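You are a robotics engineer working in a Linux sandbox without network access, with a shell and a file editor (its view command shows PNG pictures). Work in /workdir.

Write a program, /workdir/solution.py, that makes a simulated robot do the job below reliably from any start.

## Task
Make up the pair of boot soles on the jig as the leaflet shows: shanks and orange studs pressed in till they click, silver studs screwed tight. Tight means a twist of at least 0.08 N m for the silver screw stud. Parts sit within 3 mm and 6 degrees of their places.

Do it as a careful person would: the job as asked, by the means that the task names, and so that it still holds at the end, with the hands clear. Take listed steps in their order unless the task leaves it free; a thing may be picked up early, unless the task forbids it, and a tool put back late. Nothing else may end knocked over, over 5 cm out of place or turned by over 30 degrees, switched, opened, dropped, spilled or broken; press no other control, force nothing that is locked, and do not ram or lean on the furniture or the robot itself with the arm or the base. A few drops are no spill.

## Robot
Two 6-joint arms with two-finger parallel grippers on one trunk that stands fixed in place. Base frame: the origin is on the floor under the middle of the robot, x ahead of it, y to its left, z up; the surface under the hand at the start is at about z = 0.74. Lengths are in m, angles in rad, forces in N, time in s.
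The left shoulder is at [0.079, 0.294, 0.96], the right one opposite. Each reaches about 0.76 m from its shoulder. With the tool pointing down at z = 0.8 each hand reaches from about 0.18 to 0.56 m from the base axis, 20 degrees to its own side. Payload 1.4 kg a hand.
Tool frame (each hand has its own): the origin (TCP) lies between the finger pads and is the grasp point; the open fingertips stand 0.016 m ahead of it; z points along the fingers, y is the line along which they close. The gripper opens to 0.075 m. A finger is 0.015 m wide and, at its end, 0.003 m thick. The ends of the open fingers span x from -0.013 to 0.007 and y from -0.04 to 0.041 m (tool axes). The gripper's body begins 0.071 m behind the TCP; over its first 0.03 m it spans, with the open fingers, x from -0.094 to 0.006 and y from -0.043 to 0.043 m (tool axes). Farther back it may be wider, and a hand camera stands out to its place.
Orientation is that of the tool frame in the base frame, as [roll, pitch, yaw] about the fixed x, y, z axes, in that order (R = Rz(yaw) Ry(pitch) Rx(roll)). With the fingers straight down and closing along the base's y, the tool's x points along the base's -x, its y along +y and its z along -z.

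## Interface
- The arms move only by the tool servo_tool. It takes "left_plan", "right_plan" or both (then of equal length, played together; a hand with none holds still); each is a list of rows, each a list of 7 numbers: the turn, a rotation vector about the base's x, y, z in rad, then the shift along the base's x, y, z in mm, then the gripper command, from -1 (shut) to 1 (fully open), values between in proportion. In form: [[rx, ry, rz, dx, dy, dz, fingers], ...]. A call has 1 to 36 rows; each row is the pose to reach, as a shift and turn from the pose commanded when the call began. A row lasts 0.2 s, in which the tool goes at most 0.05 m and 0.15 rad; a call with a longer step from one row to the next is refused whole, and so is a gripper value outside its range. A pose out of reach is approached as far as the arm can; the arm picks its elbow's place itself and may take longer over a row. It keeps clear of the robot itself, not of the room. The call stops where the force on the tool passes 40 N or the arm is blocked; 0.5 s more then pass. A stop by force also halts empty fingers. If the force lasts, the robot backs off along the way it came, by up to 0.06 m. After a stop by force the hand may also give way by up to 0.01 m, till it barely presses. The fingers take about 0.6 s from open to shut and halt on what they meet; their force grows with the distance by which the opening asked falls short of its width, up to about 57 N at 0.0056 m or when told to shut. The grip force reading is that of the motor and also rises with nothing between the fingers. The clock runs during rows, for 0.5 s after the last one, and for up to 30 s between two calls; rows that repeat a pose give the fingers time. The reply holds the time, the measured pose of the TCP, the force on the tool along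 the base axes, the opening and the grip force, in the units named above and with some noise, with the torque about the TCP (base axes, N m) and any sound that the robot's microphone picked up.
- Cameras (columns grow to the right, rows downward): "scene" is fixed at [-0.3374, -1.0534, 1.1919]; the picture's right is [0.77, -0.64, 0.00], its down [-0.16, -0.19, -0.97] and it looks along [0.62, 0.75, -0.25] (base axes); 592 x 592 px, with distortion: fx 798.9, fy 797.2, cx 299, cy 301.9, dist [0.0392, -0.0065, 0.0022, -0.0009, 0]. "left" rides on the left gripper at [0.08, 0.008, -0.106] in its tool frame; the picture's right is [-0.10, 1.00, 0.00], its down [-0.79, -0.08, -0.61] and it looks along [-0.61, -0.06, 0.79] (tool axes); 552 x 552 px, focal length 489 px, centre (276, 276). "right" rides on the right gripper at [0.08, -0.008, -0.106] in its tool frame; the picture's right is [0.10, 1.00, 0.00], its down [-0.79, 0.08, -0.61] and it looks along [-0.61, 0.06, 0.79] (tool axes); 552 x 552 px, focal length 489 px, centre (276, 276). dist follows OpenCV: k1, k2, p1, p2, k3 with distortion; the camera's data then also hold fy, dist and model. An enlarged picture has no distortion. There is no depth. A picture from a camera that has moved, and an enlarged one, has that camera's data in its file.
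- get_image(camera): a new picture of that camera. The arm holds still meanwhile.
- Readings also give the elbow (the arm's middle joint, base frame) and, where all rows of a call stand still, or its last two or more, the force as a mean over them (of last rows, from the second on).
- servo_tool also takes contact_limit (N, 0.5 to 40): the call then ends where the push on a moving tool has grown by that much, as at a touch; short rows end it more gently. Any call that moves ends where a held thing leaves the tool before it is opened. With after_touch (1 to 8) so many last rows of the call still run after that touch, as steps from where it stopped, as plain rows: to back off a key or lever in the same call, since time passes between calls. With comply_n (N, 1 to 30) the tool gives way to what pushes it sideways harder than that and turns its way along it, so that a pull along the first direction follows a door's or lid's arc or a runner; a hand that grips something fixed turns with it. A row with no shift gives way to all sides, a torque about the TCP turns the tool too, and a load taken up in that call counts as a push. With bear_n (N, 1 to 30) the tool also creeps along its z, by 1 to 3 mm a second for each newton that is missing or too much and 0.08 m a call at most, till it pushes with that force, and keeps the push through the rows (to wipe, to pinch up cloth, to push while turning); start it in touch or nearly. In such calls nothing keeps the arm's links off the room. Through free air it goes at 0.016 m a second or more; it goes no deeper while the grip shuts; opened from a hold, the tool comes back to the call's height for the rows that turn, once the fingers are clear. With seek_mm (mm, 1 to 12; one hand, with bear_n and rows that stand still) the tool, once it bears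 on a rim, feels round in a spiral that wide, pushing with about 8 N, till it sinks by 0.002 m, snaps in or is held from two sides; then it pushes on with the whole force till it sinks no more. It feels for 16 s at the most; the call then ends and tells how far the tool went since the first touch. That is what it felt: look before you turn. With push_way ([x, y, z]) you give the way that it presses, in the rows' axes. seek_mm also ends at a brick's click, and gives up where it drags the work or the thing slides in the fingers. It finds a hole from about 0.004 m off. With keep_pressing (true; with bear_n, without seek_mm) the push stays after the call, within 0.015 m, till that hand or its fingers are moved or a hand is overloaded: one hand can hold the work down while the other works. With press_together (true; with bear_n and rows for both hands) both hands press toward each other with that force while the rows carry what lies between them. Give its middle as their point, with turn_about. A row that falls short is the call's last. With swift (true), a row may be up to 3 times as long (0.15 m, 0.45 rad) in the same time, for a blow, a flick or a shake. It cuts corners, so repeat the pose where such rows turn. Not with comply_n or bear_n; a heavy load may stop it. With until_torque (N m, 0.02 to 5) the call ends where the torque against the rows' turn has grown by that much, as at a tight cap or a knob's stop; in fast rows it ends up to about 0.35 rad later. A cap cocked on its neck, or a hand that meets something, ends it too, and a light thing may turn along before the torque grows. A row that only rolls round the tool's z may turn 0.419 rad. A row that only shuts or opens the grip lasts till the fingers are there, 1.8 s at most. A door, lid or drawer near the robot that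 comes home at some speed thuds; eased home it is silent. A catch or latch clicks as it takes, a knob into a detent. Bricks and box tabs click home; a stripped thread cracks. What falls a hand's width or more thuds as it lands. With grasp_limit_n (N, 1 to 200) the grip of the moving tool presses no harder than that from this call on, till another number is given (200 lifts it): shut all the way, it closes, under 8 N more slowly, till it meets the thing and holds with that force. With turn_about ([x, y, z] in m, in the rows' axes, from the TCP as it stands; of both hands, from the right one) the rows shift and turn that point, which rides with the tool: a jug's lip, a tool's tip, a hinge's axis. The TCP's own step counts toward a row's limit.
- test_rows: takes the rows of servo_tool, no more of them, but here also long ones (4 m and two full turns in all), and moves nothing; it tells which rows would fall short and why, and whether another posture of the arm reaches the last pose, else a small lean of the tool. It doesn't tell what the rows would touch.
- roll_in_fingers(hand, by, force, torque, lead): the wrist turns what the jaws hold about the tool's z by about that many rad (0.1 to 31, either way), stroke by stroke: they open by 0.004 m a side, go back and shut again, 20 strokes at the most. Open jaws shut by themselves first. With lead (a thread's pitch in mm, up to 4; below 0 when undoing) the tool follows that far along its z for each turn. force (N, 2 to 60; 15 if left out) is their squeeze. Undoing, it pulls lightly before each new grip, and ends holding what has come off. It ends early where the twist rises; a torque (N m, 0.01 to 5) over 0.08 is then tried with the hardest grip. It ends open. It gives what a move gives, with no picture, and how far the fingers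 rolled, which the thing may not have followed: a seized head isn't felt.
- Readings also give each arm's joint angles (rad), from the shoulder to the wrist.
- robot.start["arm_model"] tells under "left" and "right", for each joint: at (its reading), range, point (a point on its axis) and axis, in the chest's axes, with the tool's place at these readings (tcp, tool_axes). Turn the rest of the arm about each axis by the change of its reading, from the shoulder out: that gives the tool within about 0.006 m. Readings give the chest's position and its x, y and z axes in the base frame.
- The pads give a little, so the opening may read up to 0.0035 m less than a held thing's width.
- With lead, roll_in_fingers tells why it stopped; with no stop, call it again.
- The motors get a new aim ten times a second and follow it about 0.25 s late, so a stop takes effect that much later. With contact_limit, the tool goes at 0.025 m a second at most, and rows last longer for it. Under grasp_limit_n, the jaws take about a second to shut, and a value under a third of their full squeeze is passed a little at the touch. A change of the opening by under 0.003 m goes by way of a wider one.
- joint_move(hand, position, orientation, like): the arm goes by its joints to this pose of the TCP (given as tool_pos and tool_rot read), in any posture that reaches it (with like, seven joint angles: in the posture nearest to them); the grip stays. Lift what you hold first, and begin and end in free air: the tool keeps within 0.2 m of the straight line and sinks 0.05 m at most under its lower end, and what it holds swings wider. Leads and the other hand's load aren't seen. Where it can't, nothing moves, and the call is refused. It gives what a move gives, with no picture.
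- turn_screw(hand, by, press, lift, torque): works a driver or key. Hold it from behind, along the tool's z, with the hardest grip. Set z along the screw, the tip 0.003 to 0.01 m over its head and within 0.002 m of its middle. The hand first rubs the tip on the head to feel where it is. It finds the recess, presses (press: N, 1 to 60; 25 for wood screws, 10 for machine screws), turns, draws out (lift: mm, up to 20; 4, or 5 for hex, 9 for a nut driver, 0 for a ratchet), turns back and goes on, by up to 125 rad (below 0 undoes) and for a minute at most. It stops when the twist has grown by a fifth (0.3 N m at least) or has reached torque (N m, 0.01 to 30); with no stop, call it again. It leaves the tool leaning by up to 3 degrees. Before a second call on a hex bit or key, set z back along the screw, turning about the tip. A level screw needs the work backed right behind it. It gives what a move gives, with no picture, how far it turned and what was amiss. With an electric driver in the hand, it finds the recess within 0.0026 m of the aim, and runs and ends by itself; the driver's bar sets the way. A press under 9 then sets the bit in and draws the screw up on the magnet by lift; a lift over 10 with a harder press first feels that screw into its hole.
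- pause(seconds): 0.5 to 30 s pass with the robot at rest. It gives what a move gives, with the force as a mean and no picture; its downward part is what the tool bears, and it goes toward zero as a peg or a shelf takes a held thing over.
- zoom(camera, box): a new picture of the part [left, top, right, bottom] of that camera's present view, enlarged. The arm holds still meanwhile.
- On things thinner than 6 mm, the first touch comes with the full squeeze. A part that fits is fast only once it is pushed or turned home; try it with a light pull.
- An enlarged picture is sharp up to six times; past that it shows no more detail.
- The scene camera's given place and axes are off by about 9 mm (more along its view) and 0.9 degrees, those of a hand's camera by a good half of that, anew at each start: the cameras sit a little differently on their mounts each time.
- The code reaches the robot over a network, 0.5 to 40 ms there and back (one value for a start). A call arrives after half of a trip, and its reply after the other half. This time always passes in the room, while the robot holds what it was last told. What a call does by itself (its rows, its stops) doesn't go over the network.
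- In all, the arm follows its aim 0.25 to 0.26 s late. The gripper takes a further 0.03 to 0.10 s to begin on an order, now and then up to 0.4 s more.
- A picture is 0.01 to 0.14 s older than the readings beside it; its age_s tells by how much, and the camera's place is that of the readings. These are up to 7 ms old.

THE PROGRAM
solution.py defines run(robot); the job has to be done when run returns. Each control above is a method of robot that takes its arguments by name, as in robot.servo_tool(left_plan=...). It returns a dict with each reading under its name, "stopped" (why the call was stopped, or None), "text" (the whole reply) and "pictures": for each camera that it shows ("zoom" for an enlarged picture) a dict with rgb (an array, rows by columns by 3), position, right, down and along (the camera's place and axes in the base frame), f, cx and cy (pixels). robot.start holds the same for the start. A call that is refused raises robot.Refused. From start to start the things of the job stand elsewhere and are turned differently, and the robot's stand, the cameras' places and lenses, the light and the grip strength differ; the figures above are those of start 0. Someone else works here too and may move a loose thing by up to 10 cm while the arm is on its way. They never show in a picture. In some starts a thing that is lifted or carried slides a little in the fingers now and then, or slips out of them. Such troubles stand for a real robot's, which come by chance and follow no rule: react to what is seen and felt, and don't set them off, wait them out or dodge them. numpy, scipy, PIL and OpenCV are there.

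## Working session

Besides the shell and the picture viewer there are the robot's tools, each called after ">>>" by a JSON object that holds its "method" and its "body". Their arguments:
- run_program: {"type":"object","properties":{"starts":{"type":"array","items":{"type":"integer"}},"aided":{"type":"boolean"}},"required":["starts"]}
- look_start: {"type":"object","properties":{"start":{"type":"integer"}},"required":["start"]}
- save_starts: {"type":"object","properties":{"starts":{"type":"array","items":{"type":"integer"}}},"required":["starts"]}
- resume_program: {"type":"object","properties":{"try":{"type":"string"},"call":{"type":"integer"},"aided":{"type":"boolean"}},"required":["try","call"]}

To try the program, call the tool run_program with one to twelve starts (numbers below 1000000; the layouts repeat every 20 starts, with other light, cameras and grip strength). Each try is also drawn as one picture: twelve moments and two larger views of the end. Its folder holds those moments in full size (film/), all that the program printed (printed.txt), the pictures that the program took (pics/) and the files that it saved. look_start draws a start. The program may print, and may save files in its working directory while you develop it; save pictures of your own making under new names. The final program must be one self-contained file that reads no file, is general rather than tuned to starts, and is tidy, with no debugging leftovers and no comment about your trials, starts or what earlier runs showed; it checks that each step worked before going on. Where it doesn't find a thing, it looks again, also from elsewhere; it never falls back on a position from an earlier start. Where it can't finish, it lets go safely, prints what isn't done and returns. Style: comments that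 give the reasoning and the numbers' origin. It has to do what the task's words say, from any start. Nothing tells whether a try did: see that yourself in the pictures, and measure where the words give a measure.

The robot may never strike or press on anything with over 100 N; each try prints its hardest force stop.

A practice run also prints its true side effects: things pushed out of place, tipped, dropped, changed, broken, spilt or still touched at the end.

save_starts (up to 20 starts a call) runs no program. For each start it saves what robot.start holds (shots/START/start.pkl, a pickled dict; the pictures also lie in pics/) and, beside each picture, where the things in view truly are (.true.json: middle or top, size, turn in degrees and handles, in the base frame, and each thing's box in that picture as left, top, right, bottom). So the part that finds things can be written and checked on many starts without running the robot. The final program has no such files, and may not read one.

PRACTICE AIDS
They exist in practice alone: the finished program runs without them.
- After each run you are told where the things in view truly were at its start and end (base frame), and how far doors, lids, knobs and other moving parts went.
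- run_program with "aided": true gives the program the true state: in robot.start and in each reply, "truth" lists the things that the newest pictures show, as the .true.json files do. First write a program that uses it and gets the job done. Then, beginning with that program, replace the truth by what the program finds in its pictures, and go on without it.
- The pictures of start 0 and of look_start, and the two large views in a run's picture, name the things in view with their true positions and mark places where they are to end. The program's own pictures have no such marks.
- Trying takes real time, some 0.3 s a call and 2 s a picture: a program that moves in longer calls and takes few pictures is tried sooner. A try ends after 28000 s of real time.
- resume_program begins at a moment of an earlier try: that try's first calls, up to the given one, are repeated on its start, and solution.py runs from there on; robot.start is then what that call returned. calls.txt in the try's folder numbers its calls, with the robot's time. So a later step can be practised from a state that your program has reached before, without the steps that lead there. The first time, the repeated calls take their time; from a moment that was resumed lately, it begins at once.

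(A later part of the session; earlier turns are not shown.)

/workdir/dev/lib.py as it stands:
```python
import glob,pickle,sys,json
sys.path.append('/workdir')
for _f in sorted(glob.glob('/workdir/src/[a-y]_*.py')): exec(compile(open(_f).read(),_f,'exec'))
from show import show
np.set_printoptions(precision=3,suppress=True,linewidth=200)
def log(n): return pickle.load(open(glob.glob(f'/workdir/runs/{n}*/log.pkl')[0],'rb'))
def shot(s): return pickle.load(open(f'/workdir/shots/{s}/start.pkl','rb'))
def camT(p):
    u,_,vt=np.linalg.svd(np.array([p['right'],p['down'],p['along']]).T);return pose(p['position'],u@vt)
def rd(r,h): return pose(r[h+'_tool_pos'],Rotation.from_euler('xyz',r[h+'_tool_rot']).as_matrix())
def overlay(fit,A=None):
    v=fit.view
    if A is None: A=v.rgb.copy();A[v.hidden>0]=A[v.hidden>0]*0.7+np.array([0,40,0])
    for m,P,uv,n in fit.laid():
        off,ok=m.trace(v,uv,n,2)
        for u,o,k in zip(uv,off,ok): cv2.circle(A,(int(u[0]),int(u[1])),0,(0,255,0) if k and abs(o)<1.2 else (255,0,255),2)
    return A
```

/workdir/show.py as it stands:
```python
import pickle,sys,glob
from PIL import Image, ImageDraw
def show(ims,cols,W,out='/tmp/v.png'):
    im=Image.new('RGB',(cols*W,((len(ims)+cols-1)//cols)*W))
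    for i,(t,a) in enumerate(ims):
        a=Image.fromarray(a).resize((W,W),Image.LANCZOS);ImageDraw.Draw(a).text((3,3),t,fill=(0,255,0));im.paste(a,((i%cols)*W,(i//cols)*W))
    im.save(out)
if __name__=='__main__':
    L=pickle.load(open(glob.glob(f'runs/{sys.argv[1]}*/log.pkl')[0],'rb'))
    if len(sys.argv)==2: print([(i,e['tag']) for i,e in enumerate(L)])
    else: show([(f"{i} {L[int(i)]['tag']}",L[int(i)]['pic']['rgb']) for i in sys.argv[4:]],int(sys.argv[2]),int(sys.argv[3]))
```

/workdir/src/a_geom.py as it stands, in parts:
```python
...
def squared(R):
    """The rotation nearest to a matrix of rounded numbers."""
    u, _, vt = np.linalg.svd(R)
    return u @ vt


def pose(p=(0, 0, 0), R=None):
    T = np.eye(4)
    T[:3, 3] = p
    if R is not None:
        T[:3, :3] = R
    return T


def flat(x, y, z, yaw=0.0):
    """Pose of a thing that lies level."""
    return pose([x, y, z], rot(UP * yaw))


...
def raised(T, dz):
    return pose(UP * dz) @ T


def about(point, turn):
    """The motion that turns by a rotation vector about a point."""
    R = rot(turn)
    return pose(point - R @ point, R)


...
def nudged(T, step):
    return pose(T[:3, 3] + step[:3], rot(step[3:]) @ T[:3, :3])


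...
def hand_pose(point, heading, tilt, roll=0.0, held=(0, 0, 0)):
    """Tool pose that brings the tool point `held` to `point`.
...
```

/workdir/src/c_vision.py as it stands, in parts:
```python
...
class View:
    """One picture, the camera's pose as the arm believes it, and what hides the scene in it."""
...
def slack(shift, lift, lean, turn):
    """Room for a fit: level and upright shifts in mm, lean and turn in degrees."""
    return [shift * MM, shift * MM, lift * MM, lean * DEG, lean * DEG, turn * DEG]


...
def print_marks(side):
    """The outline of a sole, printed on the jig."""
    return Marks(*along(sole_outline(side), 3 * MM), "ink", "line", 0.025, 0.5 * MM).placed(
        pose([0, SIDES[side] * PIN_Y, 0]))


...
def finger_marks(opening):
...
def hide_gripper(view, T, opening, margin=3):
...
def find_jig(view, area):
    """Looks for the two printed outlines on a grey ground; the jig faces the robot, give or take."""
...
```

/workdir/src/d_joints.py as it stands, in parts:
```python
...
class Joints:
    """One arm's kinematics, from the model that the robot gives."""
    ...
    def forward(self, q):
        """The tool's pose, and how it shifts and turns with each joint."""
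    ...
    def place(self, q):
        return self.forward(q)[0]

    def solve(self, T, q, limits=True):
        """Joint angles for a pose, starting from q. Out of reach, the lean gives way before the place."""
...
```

```bash
cd /workdir/dev; cat > t13.py <<'E'
from lib import *
out=pickle.load(open('sight.pkl','rb'))
def model(K,x,q,mode):
    T0,J=K.forward(q)
    dq=x[:6].copy()
    if 'flex' in mode:
        # droop in proportion to the lever of the wrist about each pitch joint
        dq[1:4]+=x[6:9]*(-J[2,1:4])/0.4
    T=K.place(q+dq)
    if 'lean' in mode: T=about(K.points[0],[x[9],x[10],0])@T
    if 'tool' in mode: T=T@pose(x[11:14],rot(x[14:17]))
    return T
sig=np.r_[np.array([1.5,1.5,1.5,2,2,2])*DEG,np.array([1,1,1])*DEG,0.5*DEG,0.5*DEG,1*MM,1*MM,1*MM,.3*DEG,.3*DEG,.3*DEG]
Z={'jig':JIG_Z,'sole':BOARD_Z+SOLE_THICK}
for mode in('','flex','lean','flex lean','flex lean tool'):
  print('==',mode)
  for (run,h),(X,S) in out.items():
    d=shot(8 if run=='006' else 0);K=Joints(d['arm_model'][h],pose([0,0,0.96]))
    S=[s for s in S if s[4]>0.85 and s[5]>170 and s[0]!='v13']
    def err(x,s):
        k=17+3*(s[1]=='sole');T=model(K,x,s[2],mode)@X@s[3]@pose([0.05,0,0])
        return gap(flat(x[k],x[k+1],Z[s[1]],x[k+2]),T)
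    for tr in (None,('v0','v4','v5','v7','v9')) if run=='006' else (None,):
        Tr=[s for s in S if tr is None or s[0] in tr]
        x0=np.r_[np.zeros(17),0.56,0,0,0.55,SIDES[h]*0.4,0]
        r=least_squares(lambda x:np.r_[x[:17]/sig,np.concatenate([err(x,s)/np.r_[[0.5*MM]*3,[0.2*DEG]*3] for s in Tr])],x0)
        E=np.array([err(r.x,s) for s in S])*np.r_[[1e3]*3,[1/DEG]*3]
        print(run,h,'all' if tr is None else 'few',np.sqrt((E**2).mean(0)).round(2),abs(E).max(0).round(1),(r.x[:11]/DEG).round(1),(r.x[11:14]*1e3).round(1))
E
python3 t13.py
```

```text
== 
006 right all [1.01 1.   1.1  0.4  0.31 0.13] [1.7 1.7 1.8 0.6 0.6 0.2] [ 0.  -0.1  0.3 -1.1 -2.2 -1.3  0.   0.  -0.   0.   0. ] [-0. -0.  0.]
006 right few [1.05 1.15 1.12 0.41 0.31 0.14] [1.8 2.2 1.8 0.6 0.6 0.3] [ 0.  -0.4  0.8 -1.3 -2.1 -1.2  0.   0.  -0.  -0.   0. ] [-0.  0.  0.]
006 left all [1.09 0.88 0.89 0.42 0.24 0.1 ] [1.6 1.8 1.4 0.6 0.4 0.2] [-0.  -0.2  0.6  0.   0.5  3.1 -0.  -0.  -0.   0.   0. ] [-0.  0. -0.]
006 left few [1.23 0.88 0.95 0.41 0.23 0.11] [2.5 1.7 1.4 0.6 0.4 0.2] [ 0.  -0.6  1.3 -0.3  0.5  2.8  0.  -0.  -0.   0.  -0. ] [-0.  0.  0.]
007 right all [1.72 0.87 1.04 0.31 0.37 0.11] [2.6 1.3 1.9 0.5 0.7 0.2] [ 0.  -0.2  0.7  0.6 -0.5  0.6 -0.   0.   0.   0.  -0. ] [ 0. -0.  0.]
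007 left all [1.46 0.78 0.86 0.64 0.44 0.13] [2.4 1.3 1.7 0.8 0.8 0.2] [ 0.  -0.3  0.8 -0.3  2.9 -0.9  0.   0.   0.  -0.  -0. ] [-0. -0.  0.]
== flex
006 right all [0.71 1.05 0.97 0.39 0.3  0.13] [1.3 1.8 1.8 0.6 0.6 0.2] [ 0.  -0.4  0.1 -0.9 -2.2 -1.2  0.4 -0.3  1.1 -0.  -0. ] [-0.  0. -0.]
006 right few [0.84 1.15 1.01 0.41 0.29 0.14] [1.3 1.9 2.  0.6 0.6 0.3] [ 0.  -0.9  0.6 -1.1 -2.2 -1.   0.6 -0.2  0.7  0.  -0. ] [-0. -0.  0.]
006 left all [0.62 0.89 0.81 0.4  0.24 0.1 ] [1.1 1.8 1.8 0.6 0.4 0.2] [-0.  -0.1  0.2  0.3  0.5  3.1  0.2 -0.2  1.6  0.   0. ] [-0.  0.  0.]
006 left few [0.79 0.89 0.87 0.41 0.21 0.11] [1.9 1.8 2.2 0.6 0.4 0.2] [-0.  -0.9  1.  -0.1  0.5  3.   0.4 -0.1  1.   0.  -0. ] [-0.  0.  0.]
007 right all [0.96 1.01 0.32 0.32 0.21 0.11] [1.5 1.5 0.4 0.5 0.3 0.2] [-0.  -0.5 -0.5  0.9 -0.5  0.9  0.6  1.   1.5  0.   0. ] [0. 0. 0.]
007 left all [0.87 1.09 0.31 0.61 0.31 0.13] [1.3 1.4 0.5 0.8 0.5 0.2] [ 0.  -0.9 -0.3  0.1  2.9 -2.1  0.8  0.9  1.7  0.  -0. ] [ 0. -0. -0.]
== lean
006 right all [0.86 1.03 0.43 0.15 0.17 0.12] [1.5 1.7 0.6 0.3 0.4 0.2] [ 0.   0.6  0.8 -1.5 -2.5 -1.1 -0.   0.   0.  -0.1 -1.1] [0. 0. 0.]
006 right few [0.92 1.27 0.67 0.17 0.16 0.15] [1.5 3.  1.1 0.3 0.4 0.3] [-0.   0.2  1.7 -1.9 -2.5 -0.9  0.   0.   0.  -0.2 -1.2] [0. 0. 0.]
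006 left all [0.96 0.9  0.36 0.19 0.16 0.1 ] [1.5 2.2 0.6 0.3 0.3 0.2] [-0.   0.3  1.6 -0.5  0.1  3.2 -0.   0.  -0.   0.1 -1.2] [-0. -0.  0.]
006 left few [1.1  0.92 0.42 0.2  0.17 0.12] [2.3 2.4 0.6 0.3 0.3 0.3] [ 0.  -0.3  2.4 -0.8  0.1  3.1  0.  -0.  -0.   0.2 -1. ] [-0. -0. -0.]
007 right all [1.57 0.83 0.88 0.16 0.26 0.15] [2.3 1.4 1.5 0.3 0.4 0.2] [-0.   0.6  0.8  0.5 -0.8  0.9 -0.   0.   0.  -0.1 -0.9] [ 0.  0. -0.]
007 left all [1.32 0.51 0.59 0.13 0.36 0.14] [2.2 0.8 0.9 0.2 0.6 0.2] [ 0.   1.4  1.1 -0.6  2.5 -0.8  0.  -0.   0.  -0.1 -2. ] [-0. -0.  0.]
== flex lean
006 right all [0.66 1.03 0.38 0.13 0.16 0.12] [1.1 1.8 0.7 0.3 0.3 0.2] [ 0.   1.1  0.1 -1.1 -2.4 -1.  -0.   0.1  1.  -0.1 -1.1] [0. 0. 0.]
006 right few [0.85 1.21 0.57 0.15 0.15 0.15] [1.3 2.6 1.2 0.2 0.3 0.3] [ 0.   0.4  1.  -1.6 -2.5 -0.9  0.1  0.3  0.3 -0.2 -1.2] [-0.  0.  0.]
006 left all [0.56 0.85 0.34 0.16 0.15 0.1 ] [1.  1.7 0.8 0.3 0.3 0.2] [ 0.   1.4  0.2  0.   0.2  3.3 -0.4  0.5  1.3  0.1 -1.2] [ 0. -0. -0.]
006 left few [0.76 0.87 0.44 0.18 0.14 0.12] [1.8 1.8 1.2 0.4 0.3 0.3] [-0.   0.2  1.3 -0.4  0.2  3.1  0.   0.3  0.7  0.1 -1. ] [ 0. -0.  0.]
007 right all [0.81 0.87 0.24 0.09 0.13 0.14] [1.2 1.3 0.3 0.2 0.2 0.2] [ 0.   0.5 -0.4  1.  -0.5  1.3  0.6  0.7  1.9  0.1 -1. ] [ 0. -0. -0.]
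007 left all [0.83 0.81 0.23 0.15 0.25 0.13] [1.3 1.2 0.4 0.3 0.4 0.2] [ 0.   1.  -0.1 -0.1  2.7 -1.6  0.7  0.8  1.4 -0.3 -1.9] [ 0. -0. -0.]
== flex lean tool
006 right all [0.61 1.02 0.32 0.11 0.13 0.13] [1.  1.8 0.7 0.2 0.3 0.2] [ 0.   1.2 -0.1 -1.1 -2.3 -1.1  0.1 -0.2  0.8 -0.1 -1.1] [-0.3 -0.2 -1.1]
006 right few [0.8  1.2  0.54 0.17 0.13 0.15] [1.3 2.6 1.2 0.2 0.2 0.3] [ 0.   0.5  1.  -1.5 -2.4 -0.9  0.   0.1  0.4 -0.2 -1.1] [ 0.  -0.4 -0.3]
006 left all [0.47 0.75 0.32 0.14 0.13 0.1 ] [0.7 1.1 0.7 0.3 0.2 0.2] [ 0.   1.2  0.3  0.   0.3  3.  -0.2  0.3  0.9  0.1 -1.1] [-0.8 -0.5 -0.4]
006 left few [0.63 0.81 0.43 0.18 0.12 0.12] [1.4 1.6 1.2 0.4 0.2 0.3] [-0.   0.2  1.1 -0.4  0.3  3.   0.1  0.3  0.5  0.1 -1. ] [-0.5 -0.2 -0.1]
007 right all [0.46 0.68 0.18 0.11 0.15 0.11] [0.7 1.1 0.3 0.2 0.2 0.2] [-0.  -0.1  0.1  1.  -0.5  0.9  0.7  0.3  0.7  0.  -0.8] [-1.2  0.8  1.4]
007 left all [0.41 0.61 0.11 0.15 0.18 0.13] [0.6 0.9 0.2 0.2 0.3 0.2] [ 0.   0.4  0.3  0.   2.7 -2.4  0.7  0.3  0.4 -0.  -1.5] [-1.2 -1.3  1.1]
```

```bash
cd /workdir/dev; cat > t14.py <<'E'
from lib import *
out=pickle.load(open('sight.pkl','rb'))
def model(K,x,q,sg,mode):
    T0,J=K.forward(q)
    dq=x[:6].copy()
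    dq[1:4]+=x[6:9]*(-J[2,1:4])/0.4
    if 'back' in mode: dq+=x[17:23]*sg
    if 'gain' in mode: dq+=x[23:29]*(q-[0,0.9,0,1.1,1.0,0][0:6]*np.array([0,1,1,1,1,0])-[0,0,1.1,0,0.57,0])
    if 'g5' in mode: dq[4:6]+=x[29:31]*(-J[2,4:6])/0.1
    T=K.place(q+dq)
    T=about(K.points[0],[x[9],x[10],0])@T
    return T@pose(x[11:14],rot(x[14:17]))
sig=np.r_[np.array([1.5,1.5,1.5,2,2,2])*DEG,np.array([1,1,1])*DEG,1*DEG,1*DEG,1*MM,1*MM,1*MM,.3*DEG,.3*DEG,.3*DEG,[0.3*DEG]*6,[0.01]*6,1*DEG,1*DEG]
Z={'jig':JIG_Z,'sole':BOARD_Z+SOLE_THICK}
for mode in('','back','gain','g5'):
  print('==',mode)
  for (run,h),(X,S) in out.items():
    if run!='006':continue
    d=shot(8 if run=='006' else 0);K=Joints(d['arm_model'][h],pose([0,0,0.96]))
    S=[(*s,np.tanh((s[2]-(S[i-1][2] if i else K.home))/0.02)) for i,s in enumerate(S)]
    S=[s for s in S if s[4]>0.85 and s[5]>170 and s[0]!='v13']
    def err(x,s):
        k=31+3*(s[1]=='sole');T=model(K,x,s[2],s[7],mode)@X@s[3]@pose([0.05,0,0])
        return gap(flat(x[k],x[k+1],Z[s[1]],x[k+2]),T)
    x0=np.r_[np.zeros(31),0.56,0,0,0.55,SIDES[h]*0.4,0]
    r=least_squares(lambda x:np.r_[x[:31]/sig,np.concatenate([err(x,s)/np.r_[[0.3*MM]*3,[0.15*DEG]*3] for s in S])],x0)
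    E=np.array([err(r.x,s) for s in S])*np.r_[[1e3]*3,[1/DEG]*3]
    print(run,h,np.sqrt((E**2).mean(0)).round(2),(r.x[17:23]/DEG).round(2),r.x[23:29].round(4),(r.x[29:31]/DEG).round(2))
    if mode=='':
        for s,e in zip(S,E):print(s[0],e.round(1),s[7].round(0),s[2].round(2))
E
python3 t14.py
```

```text
== 
006 right [0.58 0.99 0.31 0.13 0.14 0.13] [-0.  0. -0. -0. -0.  0.] [-0.  0. -0.  0.  0. -0.] [-0.  0.]
v0 [-0.9  1.7 -0.4 -0.1 -0.1  0.1] [ 0.  1. -1.  1.  0.  0.] [0.59 0.97 0.63 1.53 1.57 0.58]
v1 [ 0.8 -1.2  0.2 -0.1 -0.2 -0.2] [-1. -1.  1. -1.  0. -1.] [0.57 0.89 1.03 1.23 1.57 0.22]
v2 [ 0.3  0.2 -0.1 -0.1 -0.1 -0.1] [-1.  1.  1. -1.  1.  1.] [0.51 0.9  1.06 1.02 1.66 0.51]
v3 [ 0.6 -0.7 -0.2  0.1  0.  -0. ] [-1.  1. -1. -1. -1. -1.] [0.5  0.93 1.03 0.84 1.6  0.06]
v4 [-0.  -0.8  0.1  0.2 -0.   0. ] [-1.  1.  1. -1. -1. -1.] [0.45 0.94 1.18 0.41 1.57 0.01]
v5 [-0.7  0.7  0.3  0.2  0.2  0.1] [ 1. -1. -1.  1. -1. -1.] [ 0.49  0.91  1.05  0.96  1.3  -0.86]
v7 [-0.8 -1.3  0.1  0.1  0.3 -0.1] [-1. -1.  1.  1. -1. -1.] [-0.3   0.7   1.11  1.32  1.57 -0.29]
v8 [-0.3  0.5  0.3 -0.   0.1  0.1] [ 1.  1.  0. -1. -0.  0.] [-0.28  0.89  1.12  1.14  1.57 -0.28]
v9 [ 0.2  1.6 -0.7  0.1  0.1  0.1] [ 0.  1. -1. -1. -1.  0.] [-0.27  0.92  1.1   0.95  1.53 -0.27]
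v10 [ 0.6 -0.2  0.2  0.2 -0.   0.1] [ 1. -1. -1.  1. -1. -1.] [-0.25  0.91  1.02  1.2   1.4  -1.46]
v11 [ 0.3 -0.6  0.2 -0.2  0.1 -0.2] [-1.  0. -0. -1.  1.  1.] [-0.3   0.91  1.01  1.11  1.71  0.91]
006 left [0.45 0.74 0.31 0.13 0.13 0.1 ] [-0.  0.  0.  0.  0. -0.] [-0.  0. -0.  0. -0.  0.] [ 0. -0.]
v0 [-0.3 -0.6 -0.5  0.2 -0.1 -0. ] [ 1.  1. -1.  1. -0.  1.] [0.59 0.96 0.64 1.53 1.56 0.59]
v1 [ 0.8  1.1  0.6  0.1 -0.2  0.2] [-1. -1.  1. -1.  0. -1.] [0.57 0.9  1.02 1.23 1.57 0.22]
v2 [-0.3 -0.5 -0.2  0.1 -0.2 -0. ] [-1.  0.  1. -1.  1.  1.] [0.52 0.91 1.06 1.03 1.66 0.51]
v3 [ 0.7  0.9 -0.4 -0.1  0.   0.1] [-1.  1. -1. -1. -1. -1.] [0.5  0.93 1.01 0.85 1.59 0.06]
v4 [ 0.1  0.5  0.2 -0.  -0.  -0. ] [-1.  1.  1. -1. -1. -1.] [0.45 0.95 1.16 0.42 1.58 0.01]
v5 [-0.7 -0.3  0.1 -0.1  0.2 -0.2] [ 1. -1. -1.  1. -1. -1.] [ 0.49  0.93  1.02  0.97  1.3  -0.87]
v6 [-0.3 -1.1  0.2 -0.3  0.1  0. ] [ 1. -1.  1.  1.  1.  1.] [0.53 0.87 1.04 1.2  1.74 1.39]
v7 [-0.4  0.6 -0.  -0.   0.2  0.1] [-1. -1.  1.  1. -1. -1.] [-0.14  0.62  1.23  1.27  1.58 -0.13]
v8 [-0.4 -0.3  0.1  0.   0.1 -0. ] [ 0.  1. -0. -1. -0.  0.] [-0.13  0.82  1.23  1.09  1.57 -0.13]
v9 [-0.1 -0.9 -0.1 -0.1 -0.  -0.1] [ 0.  1. -1. -1. -1.  0.] [-0.13  0.87  1.2   0.9   1.55 -0.13]
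v10 [ 0.3 -0.5  0.4 -0.1  0.  -0.1] [ 1. -1. -1.  1. -1. -1.] [-0.1   0.84  1.14  1.12  1.4  -1.31]
v11 [ 0.5  1.  -0.2  0.2  0.1  0.2] [-1.  0.  0. -1.  1.  1.] [-0.15  0.84  1.14  1.07  1.72  1.05]
== back
006 right [0.25 0.46 0.27 0.06 0.11 0.08] [-0.17 -0.03 -0.01 -0.04 -0.    0.05] [ 0. -0. -0. -0.  0.  0.] [ 0. -0.]
006 left [0.28 0.44 0.17 0.13 0.12 0.08] [-0.09 -0.05  0.   -0.02  0.05  0.01] [-0. -0. -0. -0. -0.  0.] [-0.  0.]
== gain
006 right [0.41 0.68 0.3  0.08 0.11 0.1 ] [ 0.  0. -0.  0. -0. -0.] [-0.02  -0.002 -0.    -0.003 -0.037 -0.   ] [0. 0.]
006 left [0.46 0.66 0.27 0.12 0.13 0.12] [0. 0. 0. 0. 0. 0.] [-0.008  0.     0.002  0.    -0.013  0.001] [-0.  0.]
== g5
006 right [0.51 0.8  0.31 0.15 0.14 0.13] [-0. -0.  0. -0. -0. -0.] [-0.  0. -0.  0. -0.  0.] [ 1.56 -0.23]
006 left [0.43 0.73 0.31 0.15 0.13 0.1 ] [ 0.  0.  0.  0. -0. -0.] [ 0. -0.  0.  0. -0. -0.] [ 0.46 -0.1 ]
```

```bash
cd /workdir; cat > src/e_arm.py <<'E'
def camera_pose(picture):
    return pose(picture["position"], squared(np.array([picture[k] for k in ("right", "down", "along")]).T))


class Arm:
    """One arm with its camera. `read` is the tool's pose as the motors tell it, T as it truly is."""

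    # What the readings do not show, and how large it may be: an offset in each joint, the droop
    # of the three pitch joints at full reach, and a lean of the whole arm.
    ERROR_SPREAD = np.array([1.5, 1.5, 1.5, 2, 2.5, 2.5, 1, 1, 1, 1, 1.5]) * DEG

    def __init__(self, robot, side):
        start = robot.start
        self.robot, self.side, self.sign = robot, side, SIDES[side]
        chest = pose(start["chest position"], squared(np.transpose(start["chest axes"])))
        self.joints = Joints(start["arm_model"][side], chest)
        self.errors = np.zeros(len(self.ERROR_SPREAD))
        self.note(start)
        self.sent, self.grip = self.read, 1.0
        self.told_mount = self.mount = inv(self.read) @ camera_pose(start["pictures"][side])

    def note(self, reply):
        self.reply = reply
        self.opening, self.force = reply[self.side + "_grip_width"], np.array(reply[self.side + "_ft_force"])
        self.q = np.array(reply[self.side + "_joint angles"])[Joints.USED]
        self.locate(pose(reply[self.side + "_tool_pos"],
                         Rotation.from_euler("xyz", reply[self.side + "_tool_rot"]).as_matrix()))

    def locate(self, read):
        self.read = read
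        self.q = self.joints.solve(read, self.q, limits=False)
        self.T = self.truly(self.q, self.errors)

    def truly(self, q, errors):
        lever = -self.joints.forward(q)[1][2, 1:4] / 0.4
        T = self.joints.place(q + errors[:6] + np.r_[0, errors[6:9] * lever, 0, 0])
        return about(self.joints.points[0], [*errors[9:], 0]) @ T

    def aim(self, T):
        """The reading at which the tool truly has this pose, or comes nearest to it."""
        q, read = self.q, T
        for _ in range(3):
            q = self.joints.solve(read, q)
            read = nudged(T, gap(self.truly(q, self.errors), self.joints.place(q)))
        return self.joints.place(self.joints.solve(read, q))

    def send(self, poses, **options):
        """Plays commanded poses, one a row, and returns why the call stopped early, if it did."""
        for first in range(0, len(poses), 36):
            part = poses[first:first + 36]
            steps = [gap(self.sent, T) for T in part]
            rows = [[float(x) for x in (*s[3:], *s[:3] / MM, self.grip)] for s in steps]
            self.note(self.robot.servo_tool(**{self.side + "_plan": rows}, **options))
            self.sent = part[-1]
            if self.reply["stopped"]:
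                self.sent = self.read
                return self.reply["stopped"]

    def line(self, end, pace=35 * MM):
        """Commanded poses along a straight line, eased at both ends and all within reach."""
        way = gap(self.sent, end)
        n = int(1.5 * max(norm(way[:3]) / pace, norm(way[3:]) / 0.11)) + 1
        poses, q = [], self.q
        for t in np.arange(1, n) / n:
            q = self.joints.solve(nudged(self.sent, way * t * t * (3 - 2 * t)), q)
            poses.append(self.joints.place(q))
        return poses + [end]

    def move(self, T, pace=35 * MM, rest=2):
        poses = self.line(self.aim(T), pace)
        return self.send(poses + poses[-1:] * rest)

    def open(self, width, **options):
        self.grip = float(np.clip(2 * width / FULL_OPENING - 1, -1, 1))
        self.send([self.sent] * 4, **options)

    def look(self):
        picture = self.robot.get_image(camera=self.side)["pictures"][self.side]
        self.locate(camera_pose(picture) @ inv(self.told_mount))
        view = View(picture, self.T @ self.mount)
        hide_gripper(view, self.T, self.opening)
        return view


E
cat > build.sh <<'E'
#!/bin/bash
# usage: build.sh [suffix files]
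cd /workdir; cat src/[a-y]_*.py "$@" > solution.py; python3 -m py_compile solution.py; wc -l solution.py
E
chmod +x build.sh
cat > dev/e5.py <<'E'
import pickle
def run(robot):
    A={h:Arm(robot,h) for h in SIDES};D=[]
    A['left'].move(hand_pose(np.array([0.3,0.38,0.98]),0,0))
    a=A['right'];a.move(hand_pose(np.array([0.42,-0.03,0.92]),0,5*DEG))
    v=a.look();pm=[print_marks(k) for k in SIDES];fm=finger_marks(0.075)
    v.hidden[:]=0
    f=Fit(v,lambda v,T:[fm],a.T,[.006,.005,.008,.006,.006,.006],pivot=[0.08,0,-0.106],search=48);a.mount=inv(f.T)@v.camera
    v=a.look()
    J=max((Fit(v,lambda v,T:pm,J,slack(15,12,4,4),pivot=[.05,0,0],search=28) for J in find_jig(v,((0.35,0.7),(-0.15,0.15)))),key=lambda f:f.count).T
    for name,T in(('toe',hand_pose(np.array([0.63,-0.04,0.83]),25*DEG,43*DEG)),('sole',hand_pose(np.array([0.55,-0.04,0.82]),0,27*DEG))):
        a.move(T);T0=a.sent
        J=Fit(a.look(),lambda v,T:pm,J,slack(8,8,2,2),pivot=[.05,0,0],search=40).T
        for ax in(1,0,2):
            for s in (3,0,-1,-2,-3,-4,-3,-2,-1,0,1,2,3,4,2,0):
                C=nudged(T0,np.eye(6)[ax]*s*MM*(2 if ax==2 else 1));a.send([C]*3);r0=a.read
                v=a.look();f=Fit(v,lambda v,T:pm,J,slack(8,8,2,2),pivot=[.05,0,0],search=14);J=f.T
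                D.append((name,ax,s,C,r0,a.read,inv(f.T)@a.T,f.share,a.q,a.force))
        pickle.dump(D,open('d.pkl','wb'))
    a.move(raised(a.T,0.05))
E
./build.sh dev/e5.py
```

```text
599 solution.py
```

>>> {"method": "run_program", "body": {"starts": [8]}}

```text
start 8: the program ran to its end; ended at 124 s after 201 calls; force stops 0; side effects: none; picture: runs/010_start8/film.png
truly, at the start (base frame, m): left boot sole middle [0.556, 0.37, 0.757], turned -86.0 degrees; right boot sole middle [0.567, -0.428, 0.757], turned -88.0 degrees; yellow clamp bar middle [0.667, -0.31, 0.758], turned -90.0 degrees; black shank middle [0.61, 0.247, 0.754], turned 6.0 degrees; orange stud middle [0.519, 0.212, 0.756], turned -84.0 degrees; orange stud middle [0.513, 0.262, 0.756], turned -84.0 degrees; orange stud middle [0.563, 0.217, 0.756], turned -84.0 degrees; orange stud middle [0.558, 0.267, 0.756], turned -84.0 degrees; silver screw stud middle [0.474, 0.207, 0.757], turned -84.0 degrees; silver screw stud middle [0.468, 0.257, 0.757], turned -84.0 degrees; black shank middle [0.607, -0.3, 0.754], turned 0.0 degrees; orange stud middle [0.512, -0.275, 0.756], turned -90.0 degrees; orange stud middle [0.512, -0.325, 0.756], turned -90.0 degrees; orange stud middle [0.557, -0.275, 0.756], turned -90.0 degrees; orange stud middle [0.557, -0.325, 0.756], turned -90.0 degrees; silver screw stud middle [0.467, -0.275, 0.757], turned -90.0 degrees
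truly, at the end (base frame, m): left boot sole middle [0.556, 0.37, 0.757], turned -86.0 degrees; right boot sole middle [0.567, -0.428, 0.757], turned -88.0 degrees; yellow clamp bar middle [0.667, -0.31, 0.758], turned -90.0 degrees; black shank middle [0.61, 0.247, 0.754], turned 6.0 degrees; orange stud middle [0.519, 0.212, 0.756], turned -84.0 degrees; orange stud middle [0.513, 0.262, 0.756], turned -84.0 degrees; orange stud middle [0.563, 0.217, 0.756], turned -84.0 degrees; orange stud middle [0.558, 0.267, 0.756], turned -84.0 degrees; silver screw stud middle [0.474, 0.207, 0.757], turned -84.0 degrees; silver screw stud middle [0.468, 0.257, 0.757], turned -84.0 degrees; black shank middle [0.607, -0.3, 0.754], turned 0.0 degrees; orange stud middle [0.512, -0.275, 0.756], turned -90.0 degrees; orange stud middle [0.512, -0.325, 0.756], turned -90.0 degrees; orange stud middle [0.557, -0.275, 0.756], turned -90.0 degrees; orange stud middle [0.557, -0.325, 0.756], turned -90.0 degrees; silver screw stud middle [0.467, -0.275, 0.757], turned -90.0 degrees
```

```bash
cd /workdir/dev; cat > t15.py <<'E'
from lib import *
D=pickle.load(open(glob.glob('/workdir/runs/010*/d.pkl')[0],'rb'))
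np.set_printoptions(precision=1,suppress=True,linewidth=200,formatter={'float':lambda x:'%5.1f'%x})
last=None
for name,ax,s,C,r0,r,T,sh,q,F in D:
    if last!=(name,ax):
        print(name,ax,'s | read-cmd0 | creep | true-true0 - (read-read0) | rot')
        if last is None or last[0]!=name:
            C0=nudged(C,-np.eye(6)[ax]*s*MM);W=r@inv(T)
        last=(name,ax)
    print('%3d'%s,gap(C0,r)[:3]*1e3,gap(C0,r)[3:]/DEG,gap(r0,r)[:3]*1e3,gap(r,W@T)[:3]*1e3,gap(r,W@T)[3:]/DEG,F,round(sh,2))
E
python3 t15.py
```

```text
toe 1 s | read-cmd0 | creep | true-true0 - (read-read0) | rot
  3 [ -1.6   2.9   3.5] [  0.3  -0.2   0.1] [ -1.4  -0.1  -0.4] [  0.0   0.0   0.0] [ -0.0   0.0   0.0] [ -1.8  -1.7  -0.4] 0.97
  0 [ -1.0   1.7   3.4] [  0.3  -0.2   0.0] [ -1.1  -0.0  -0.0] [ -0.4   1.4  -0.1] [ -0.0   0.0   0.1] [  0.3  -0.4   0.2] 0.98
 -1 [ -1.7   0.4   0.7] [  0.2   0.0   0.0] [ -0.8   0.2  -0.3] [ -0.9   1.2   0.1] [ -0.0   0.0   0.1] [  0.4   0.2  -0.1] 0.98
 -2 [ -1.8  -0.7  -0.2] [  0.1   0.1  -0.0] [ -0.8  -0.1   0.1] [ -1.0   1.2  -0.2] [  0.0   0.0   0.1] [ -0.9   0.7  -0.2] 0.98
 -3 [ -1.7  -1.1  -0.1] [  0.1   0.1  -0.1] [ -0.9  -0.2   0.2] [ -1.0   1.2  -0.3] [ -0.0   0.0   0.1] [  0.1   0.6  -0.6] 0.97
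 -4 [ -1.6  -2.9  -1.9] [  0.1   0.2  -0.1] [ -0.9  -0.1  -0.3] [ -1.0   1.2   0.1] [ -0.0   0.0   0.0] [  1.2   0.5   0.5] 0.97
 -3 [ -1.8  -2.3  -1.9] [  0.1   0.2  -0.1] [ -1.1  -0.0  -0.2] [ -0.8   0.6   0.2] [ -0.0   0.0  -0.0] [ -1.6   0.2  -0.4] 0.97
 -2 [ -1.7  -2.3  -1.9] [  0.1   0.2  -0.1] [ -1.0  -0.0  -0.2] [ -0.8   0.6   0.2] [  0.0   0.0  -0.0] [ -1.4  -0.6   0.2] 0.98
 -1 [ -1.5  -1.5  -0.9] [  0.1   0.1  -0.0] [ -1.0   0.1  -0.2] [ -0.4  -0.0   0.0] [  0.0   0.0  -0.0] [ -1.8   0.0  -0.1] 0.97
  0 [ -1.4  -0.5   0.2] [  0.2  -0.0   0.0] [ -1.4  -0.0  -0.1] [ -0.0  -0.8  -0.2] [  0.0   0.0  -0.1] [ -2.0  -0.7   0.6] 0.98
  1 [ -0.6   0.1   1.9] [  0.3  -0.2   0.1] [ -1.0  -0.1   0.1] [  0.3  -1.0  -0.1] [  0.0   0.0  -0.1] [ -0.7  -0.8   0.5] 0.98
  2 [ -0.8   0.5   1.9] [  0.3  -0.2   0.1] [ -1.0  -0.1   0.1] [  0.3  -1.4  -0.1] [  0.0   0.0  -0.1] [ -1.6  -0.6  -0.2] 0.97
  3 [ -0.9   1.5   2.0] [  0.3  -0.2   0.1] [ -1.1   0.0  -0.2] [  0.5  -1.7   0.1] [  0.0   0.0  -0.1] [ -2.2  -0.5   1.4] 0.97
  4 [  0.0   2.9   3.3] [  0.4  -0.3   0.2] [ -0.8   0.1  -0.3] [  0.8  -1.7  -0.2] [  0.1   0.0  -0.1] [ -1.4  -1.4  -0.3] 0.97
  2 [  0.4   2.0   3.3] [  0.4  -0.3   0.1] [ -1.0  -0.3  -0.2] [  0.5  -0.8  -0.1] [  0.1   0.1   0.0] [ -1.6  -0.3   0.8] 0.97
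  0 [ -0.4   1.0   1.6] [  0.3  -0.1   0.1] [ -1.0  -0.0  -0.1] [ -0.1  -0.3  -0.2] [  0.0   0.1   0.0] [  1.4   0.6   0.5] 0.98
toe 0 s | read-cmd0 | creep | true-true0 - (read-read0) | rot
  3 [  2.4   0.9   4.0] [  0.4  -0.4  -0.0] [ -0.9   0.1  -0.3] [ -0.3   0.8  -0.2] [  0.0   0.0   0.2] [  0.0   1.0   0.4] 0.99
  0 [ -0.9   0.4  -1.1] [  0.2   0.1   0.0] [ -0.9  -0.1  -0.3] [ -0.3   0.0  -0.1] [  0.0   0.0  -0.0] [  0.3   0.6   0.0] 0.98
 -1 [ -2.7   0.2  -3.9] [  0.1   0.4   0.1] [ -1.1  -0.1   0.0] [ -0.4  -0.4  -0.2] [  0.0   0.0  -0.1] [  2.0   0.7  -0.2] 0.98
 -2 [ -3.9  -0.0  -5.6] [ -0.0   0.5   0.1] [ -1.0  -0.0  -0.2] [ -0.4  -0.7  -0.0] [ -0.0   0.0  -0.2] [  2.5   1.4   0.2] 0.97
 -3 [ -5.3  -0.8  -5.6] [ -0.1   0.6   0.1] [ -1.0   0.1   0.2] [ -0.6  -0.6  -0.2] [  0.0   0.0  -0.1] [  1.9   0.7   0.2] 0.95
 -4 [ -7.1  -1.2  -5.8] [ -0.1   0.6   0.1] [ -1.1  -0.0   0.1] [ -0.3  -0.7  -0.1] [  0.0   0.0  -0.2] [  1.5   0.5   0.0] 0.99
 -3 [ -7.1  -1.2  -5.8] [ -0.1   0.6   0.1] [ -1.1  -0.0   0.1] [ -0.3  -0.7  -0.1] [  0.0   0.0  -0.2] [  1.7   1.0  -0.3] 0.99
 -2 [ -5.6  -1.3  -4.0] [  0.0   0.5   0.1] [ -0.8  -0.1  -0.2] [ -0.7  -0.2   0.0] [  0.0   0.0  -0.1] [ -0.2   0.0   0.3] 0.98
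 -1 [ -3.4  -0.7  -0.5] [  0.2   0.1   0.1] [ -1.1  -0.2  -0.1] [ -0.6   0.1   0.2] [  0.0   0.0  -0.0] [ -1.6  -0.7  -0.4] 0.96
  0 [ -1.9  -0.6   1.4] [  0.3  -0.1   0.0] [ -0.9  -0.2  -0.2] [ -0.6   0.6   0.3] [  0.0   0.0   0.1] [ -2.1   0.5   0.1] 0.97
  1 [ -0.1   0.2   3.4] [  0.4  -0.3   0.0] [ -1.1  -0.3  -0.1] [ -0.1   0.6   0.1] [  0.0   0.0   0.1] [ -2.8  -1.0  -0.2] 0.98
  2 [  1.0   0.7   3.8] [  0.4  -0.4   0.0] [ -1.0   0.0  -0.3] [ -0.2   0.4   0.1] [  0.0   0.1   0.1] [ -3.0  -1.1  -0.2] 0.98
  3 [  1.8   0.9   3.9] [  0.4  -0.4  -0.0] [ -1.1  -0.3  -0.4] [  0.0   0.7   0.1] [  0.0   0.0   0.1] [ -3.0  -0.6  -0.3] 0.97
  4 [  3.1   1.1   3.8] [  0.4  -0.4  -0.0] [ -1.1   0.1   0.1] [ -0.0   0.8  -0.3] [  0.1   0.1   0.2] [ -2.5  -1.5  -0.8] 0.98
  2 [  0.5   0.1  -0.8] [  0.2   0.0  -0.0] [ -1.2  -0.2  -0.4] [ -0.1   0.7   0.0] [  0.1   0.1   0.1] [  1.4   1.1   0.6] 0.98
  0 [ -2.1  -0.4  -4.9] [  0.0   0.5   0.0] [ -1.1   0.0   0.3] [ -0.8   0.1  -0.4] [  0.0   0.0  -0.1] [  0.4   0.6  -0.8] 0.99
toe 2 s | read-cmd0 | creep | true-true0 - (read-read0) | rot
  3 [ -2.5  -1.3  -2.7] [ -0.1   0.6  -0.0] [ -0.9  -0.3  -0.1] [ -1.1   0.6  -0.3] [  0.0   0.1  -0.0] [  0.7  -0.7  -0.2] 0.99
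  0 [ -1.5   0.1  -2.0] [  0.1   0.2   0.0] [ -1.1  -0.2  -0.2] [ -0.3  -0.2  -0.0] [  0.0   0.1  -0.0] [  0.8  -0.1   0.1] 0.97
 -1 [ -1.5  -0.1  -2.9] [  0.1   0.2   0.0] [ -0.9  -0.0  -0.2] [ -0.4  -0.0  -0.0] [  0.0   0.0  -0.0] [  1.7   0.5   0.7] 0.96
 -2 [ -0.9   0.3  -2.6] [  0.2   0.0   0.0] [ -0.7  -0.1  -0.1] [ -0.4  -0.2  -0.0] [  0.0   0.0  -0.0] [ -0.3  -0.3   0.0] 0.99
 -3 [ -0.3   0.3  -2.3] [  0.3  -0.2   0.0] [ -1.3   0.2  -0.1] [ -0.2   0.1   0.0] [ -0.0   0.0   0.0] [  0.7  -0.4   0.7] 0.97
 -4 [ -0.9   0.3  -5.1] [  0.2  -0.1   0.0] [ -1.1  -0.2   0.1] [ -0.3  -0.2   0.2] [  0.0  -0.0  -0.0] [ -2.5  -0.5  -0.1] 0.98
 -3 [ -0.7   0.1  -4.7] [  0.3  -0.1   0.0] [ -1.2  -0.1   0.1] [ -0.4   0.1   0.0] [ -0.0  -0.0  -0.0] [ -2.2   0.1  -0.1] 0.96
 -2 [ -1.1   0.2  -4.9] [  0.2   0.0   0.0] [ -1.1  -0.1  -0.0] [ -0.4  -0.2  -0.0] [ -0.0   0.0  -0.1] [ -1.7  -0.5   0.3] 0.99
 -1 [  0.1   1.0  -1.8] [  0.3  -0.1   0.0] [ -1.2  -0.1  -0.1] [ -0.2  -0.4  -0.1] [  0.0   0.0  -0.1] [ -1.7  -0.9  -0.2] 0.98
  0 [ -0.3   0.8  -2.0] [  0.2   0.0   0.1] [ -1.1  -0.0  -0.1] [ -0.3  -0.4  -0.3] [  0.0   0.1  -0.0] [  0.7   0.1  -0.5] 0.98
  1 [ -0.5   0.7  -1.7] [  0.2   0.0   0.1] [ -0.8  -0.1   0.0] [ -0.3  -0.4  -0.4] [  0.0   0.0  -0.0] [  0.4   0.8  -0.5] 0.98
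  2 [ -1.6   0.1  -1.9] [  0.1   0.3   0.0] [ -1.0   0.1  -0.3] [ -0.5  -0.2  -0.1] [  0.0   0.0  -0.1] [  0.3  -0.6  -1.1] 0.98
  3 [ -2.1  -0.2  -0.2] [  0.1   0.4   0.1] [ -1.0  -0.3   0.0] [ -0.5  -0.1  -0.4] [  0.0   0.0  -0.1] [  0.7  -0.6  -1.1] 0.98
  4 [ -3.1  -0.2  -0.4] [ -0.1   0.6   0.1] [ -1.3  -0.0  -0.4] [ -0.2  -0.4  -0.2] [  0.0   0.0  -0.1] [  0.4   0.4  -0.9] 0.98
  2 [ -2.6  -0.6  -0.3] [ -0.0   0.5   0.0] [ -1.2  -0.1  -0.4] [ -0.4   0.1  -0.1] [  0.0   0.0  -0.1] [  0.3   0.9   0.9] 0.98
  0 [ -0.9   0.2   0.7] [  0.2   0.0   0.0] [ -1.2  -0.1  -0.3] [  0.0  -0.0   0.0] [  0.0   0.1   0.0] [  1.6   0.2   0.3] 0.97
sole 1 s | read-cmd0 | creep | true-true0 - (read-read0) | rot
  3 [  1.3   2.2   2.6] [  0.4  -0.3   0.1] [ -0.8   0.2  -0.1] [  0.0   0.0   0.0] [  0.0  -0.0   0.0] [ -0.5  -1.4   0.8] 0.98
  0 [  0.1   0.2   0.4] [  0.2  -0.0   0.0] [ -0.8   0.2   0.0] [ -0.5   1.0  -0.1] [ -0.0   0.1   0.1] [  1.1   0.8   0.0] 0.97
 -1 [ -0.4  -0.8  -1.2] [  0.1   0.1  -0.0] [ -0.5   0.1  -0.2] [ -1.0   1.5  -0.0] [ -0.0   0.1   0.1] [  0.4   0.5   0.7] 0.97
 -2 [ -0.2  -1.0  -1.1] [  0.1   0.1  -0.1] [ -0.4   0.2  -0.2] [ -1.1   1.7  -0.1] [ -0.0   0.1   0.1] [  0.0   1.1   0.3] 0.97
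 -3 [ -1.4  -2.7  -3.1] [ -0.0   0.3  -0.1] [ -0.7   0.1   0.0] [ -1.4   2.5  -0.4] [ -0.0   0.1   0.2] [  1.8   0.3  -0.1] 0.98
 -4 [ -2.0  -3.4  -4.0] [ -0.1   0.4  -0.1] [ -0.6   0.4   0.1] [ -1.5   2.5  -0.2] [ -0.0   0.1   0.2] [  1.7   2.3   0.2] 0.97
 -3 [ -2.1  -2.6  -3.4] [ -0.0   0.4  -0.0] [ -0.7   0.1   0.1] [ -1.2   1.8  -0.3] [ -0.0   0.1   0.2] [  0.4   0.1  -0.9] 0.98
 -2 [ -2.1  -2.6  -3.4] [ -0.0   0.3  -0.0] [ -0.7   0.1   0.1] [ -1.1   1.8  -0.3] [ -0.0   0.1   0.2] [ -0.1   0.7  -1.5] 0.98
 -1 [ -1.3  -0.8  -1.7] [  0.1   0.1   0.0] [ -0.7   0.2  -0.2] [ -0.6   0.8   0.3] [  0.0   0.1   0.1] [ -1.8  -1.5   0.0] 0.97
  0 [ -1.3  -0.8  -1.5] [  0.1   0.1   0.0] [ -0.7   0.2  -0.1] [ -0.6   0.8   0.2] [  0.0   0.1   0.1] [ -1.0  -1.1   0.5] 0.97
  1 [ -0.5   0.2   0.8] [  0.2  -0.0   0.1] [ -0.7  -0.1   0.3] [ -0.3   0.5  -0.2] [ -0.0   0.0   0.0] [ -1.5  -1.0   0.0] 0.97
  2 [  0.5   1.4   2.8] [  0.3  -0.2   0.1] [ -0.6   0.1  -0.1] [ -0.1   0.1  -0.1] [ -0.0   0.0  -0.0] [ -3.2  -2.1   1.0] 0.98
  3 [  0.3   2.3   3.1] [  0.3  -0.2   0.1] [ -0.7  -0.0   0.1] [ -0.2   0.3  -0.2] [ -0.0   0.0   0.0] [ -2.0  -1.0   0.2] 0.97
  4 [  0.0   3.4   2.7] [  0.4  -0.2   0.1] [ -0.6   0.1  -0.0] [ -0.1   0.4  -0.0] [ -0.0   0.0   0.0] [ -1.9  -1.3   0.2] 0.98
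  2 [  0.2   3.1   2.7] [  0.4  -0.2   0.1] [ -0.6   0.2   0.0] [ -0.3   0.7  -0.0] [ -0.0   0.0   0.0] [ -0.3  -0.2  -0.1] 0.98
  0 [ -0.8   0.7  -0.1] [  0.2   0.1  -0.0] [ -0.5   0.1   0.1] [ -1.1   2.0  -0.3] [ -0.0   0.1   0.2] [  0.7   0.8   0.3] 0.98
sole 0 s | read-cmd0 | creep | true-true0 - (read-read0) | rot
  3 [  1.6   1.5   2.5] [  0.4  -0.2  -0.0] [ -0.6   0.2   0.1] [ -1.4   2.3  -0.2] [ -0.0   0.0   0.2] [ -2.2  -0.2   0.1] 0.97
  0 [ -0.2   1.4  -0.2] [  0.2   0.0   0.0] [ -0.5   0.4   0.0] [ -1.0   1.6  -0.1] [ -0.0   0.0   0.2] [  1.6   0.6  -0.3] 0.98
 -1 [ -3.6  -0.1  -4.5] [ -0.1   0.6   0.0] [ -0.6   0.1  -0.0] [ -0.7   1.4  -0.2] [  0.0   0.1   0.1] [  1.4   0.5   0.7] 0.98
 -2 [ -4.1  -0.1  -4.8] [ -0.1   0.6   0.1] [ -0.6   0.1  -0.0] [ -0.6   1.1  -0.2] [  0.0   0.1   0.1] [  1.5   0.9  -0.2] 0.96
 -3 [ -4.4   0.3  -3.9] [ -0.1   0.6   0.1] [ -0.7   0.6  -0.1] [ -0.6   0.6  -0.5] [  0.0   0.1   0.0] [  1.6   2.2   0.2] 0.97
 -4 [ -6.3  -0.6  -4.5] [ -0.1   0.6   0.1] [ -1.0   0.0   0.2] [ -0.4   0.7  -0.4] [ -0.0   0.1   0.0] [  2.4   0.8  -1.1] 0.97
 -3 [ -5.3  -0.2  -3.2] [ -0.0   0.5   0.1] [ -0.8   0.1   0.0] [ -0.5   0.8  -0.3] [ -0.0   0.1   0.0] [ -0.5   0.0  -0.8] 0.97
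 -2 [ -2.8   0.6  -0.5] [  0.2   0.1   0.1] [ -0.5   0.3   0.0] [ -0.9   1.2  -0.1] [ -0.0   0.0   0.1] [ -0.8  -1.2   0.3] 0.98
 -1 [ -0.5   1.7   2.3] [  0.4  -0.3   0.0] [ -0.8   0.3  -0.0] [ -0.7   1.5   0.0] [ -0.0   0.0   0.1] [ -2.4  -1.4  -0.7] 0.97
  0 [ -0.3   1.4   2.3] [  0.4  -0.3   0.0] [ -0.8   0.3  -0.0] [ -0.9   1.7  -0.0] [ -0.0   0.0   0.1] [ -1.2  -1.9  -0.1] 0.97
  1 [  1.1   1.2   2.6] [  0.4  -0.3  -0.0] [ -0.3   0.2  -0.1] [ -1.4   2.4  -0.0] [ -0.0   0.0   0.2] [ -1.9  -0.8   0.0] 0.98
  2 [  1.8   1.9   2.2] [  0.4  -0.3  -0.0] [ -0.4   0.4  -0.3] [ -1.3   2.1   0.1] [  0.0  -0.0   0.2] [ -2.1  -0.5   0.1] 0.97
  3 [  3.0   2.2   2.1] [  0.4  -0.4  -0.0] [ -0.3   0.3  -0.2] [ -1.4   2.2  -0.0] [  0.0  -0.0   0.2] [ -2.4  -0.8  -0.6] 0.98
  4 [  3.0   1.8   2.9] [  0.4  -0.3  -0.1] [ -0.5   0.2   0.2] [ -1.4   2.6  -0.2] [ -0.0   0.0   0.2] [ -2.3  -0.6  -0.4] 0.98
  2 [  2.2   1.5   1.6] [  0.4  -0.2  -0.0] [ -0.6  -0.3  -0.3] [ -1.2   2.4   0.0] [  0.0   0.0   0.2] [ -0.3  -0.2  -0.8] 0.98
  0 [ -1.9   0.3  -3.7] [ -0.0   0.5   0.0] [ -0.6   0.2  -0.1] [ -0.9   1.4  -0.2] [ -0.0   0.1   0.1] [  1.7   1.0  -1.2] 0.97
sole 2 s | read-cmd0 | creep | true-true0 - (read-read0) | rot
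  3 [ -3.0  -0.8  -1.6] [ -0.2   0.7   0.0] [ -0.5   0.2   0.2] [ -1.2   1.8  -0.4] [  0.0   0.1   0.1] [  0.0  -0.1  -0.4] 0.98
  0 [ -0.8   0.5  -1.2] [  0.1   0.1  -0.0] [ -0.8  -0.0   0.0] [ -1.0   1.9  -0.2] [ -0.0   0.1   0.2] [  1.6   1.0   0.2] 0.98
 -1 [ -1.0   0.3  -2.6] [  0.1   0.2  -0.0] [ -0.5   0.3   0.0] [ -1.2   1.8  -0.1] [ -0.0   0.1   0.2] [  0.7   0.2  -0.6] 0.97
 -2 [ -0.0   0.8  -2.4] [  0.2  -0.0  -0.0] [ -0.5   0.2  -0.2] [ -1.1   1.8  -0.1] [ -0.0   0.1   0.2] [  0.7   0.9   0.6] 0.97
 -3 [ -1.4   0.6  -5.4] [  0.2   0.1   0.0] [ -0.4   0.3  -0.0] [ -0.7   1.3   0.0] [ -0.0   0.1   0.1] [ -1.0   0.6   0.2] 0.98
 -4 [ -1.1   0.6  -5.7] [  0.2   0.1   0.0] [ -0.5   0.3   0.0] [ -0.8   1.5   0.1] [ -0.0   0.0   0.2] [ -0.9  -0.5  -0.3] 0.97
 -3 [ -0.1   1.2  -4.4] [  0.3  -0.1   0.0] [ -0.4   0.3   0.1] [ -1.0   1.3  -0.2] [ -0.0   0.1   0.1] [ -1.9  -0.4   0.8] 0.97
 -2 [  0.5   1.1  -3.3] [  0.3  -0.2   0.0] [ -0.3   0.1   0.1] [ -1.3   1.6  -0.3] [ -0.0   0.0   0.2] [ -2.2  -0.8   0.3] 0.97
 -1 [ -0.2   0.9  -2.7] [  0.2   0.0  -0.0] [ -0.5   0.2  -0.0] [ -1.0   1.6  -0.1] [  0.0   0.1   0.2] [ -1.5  -0.7  -0.3] 0.97
  0 [ -0.8   0.6  -2.2] [  0.1   0.1   0.0] [ -0.6   0.2   0.3] [ -1.0   1.5  -0.5] [ -0.0   0.1   0.1] [ -1.4  -0.5  -0.7] 0.97
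  1 [ -1.1   0.4  -2.3] [  0.1   0.2  -0.0] [ -0.5   0.3   0.2] [ -1.1   1.6  -0.5] [ -0.0   0.1   0.1] [ -0.6  -0.4   0.0] 0.96
  2 [ -0.9   0.2  -0.5] [  0.1   0.2  -0.0] [ -0.5   0.1  -0.2] [ -1.0   1.9  -0.2] [ -0.0   0.1   0.2] [  1.1   1.2   0.0] 0.97
  3 [ -1.2  -0.0   0.1] [  0.0   0.4  -0.0] [ -0.3   0.3   0.0] [ -1.3   1.8  -0.4] [ -0.0   0.1   0.2] [  0.4   0.2  -0.7] 0.97
  4 [ -2.4  -0.8   2.2] [ -0.1   0.5   0.0] [ -0.8  -0.1   0.2] [ -1.0   2.2  -0.5] [ -0.0   0.1   0.1] [ -0.4   0.3  -0.9] 0.97
  2 [ -2.1  -0.5   1.3] [ -0.0   0.4  -0.0] [ -0.6   0.0   0.2] [ -1.1   2.0  -0.5] [ -0.0   0.1   0.2] [  1.9   0.4  -0.7] 0.97
  0 [ -2.0  -0.6  -0.5] [  0.0   0.3  -0.0] [ -0.7  -0.0   0.1] [ -1.0   2.1  -0.1] [  0.0   0.1   0.2] [ -0.5  -0.1   0.2] 0.97
```

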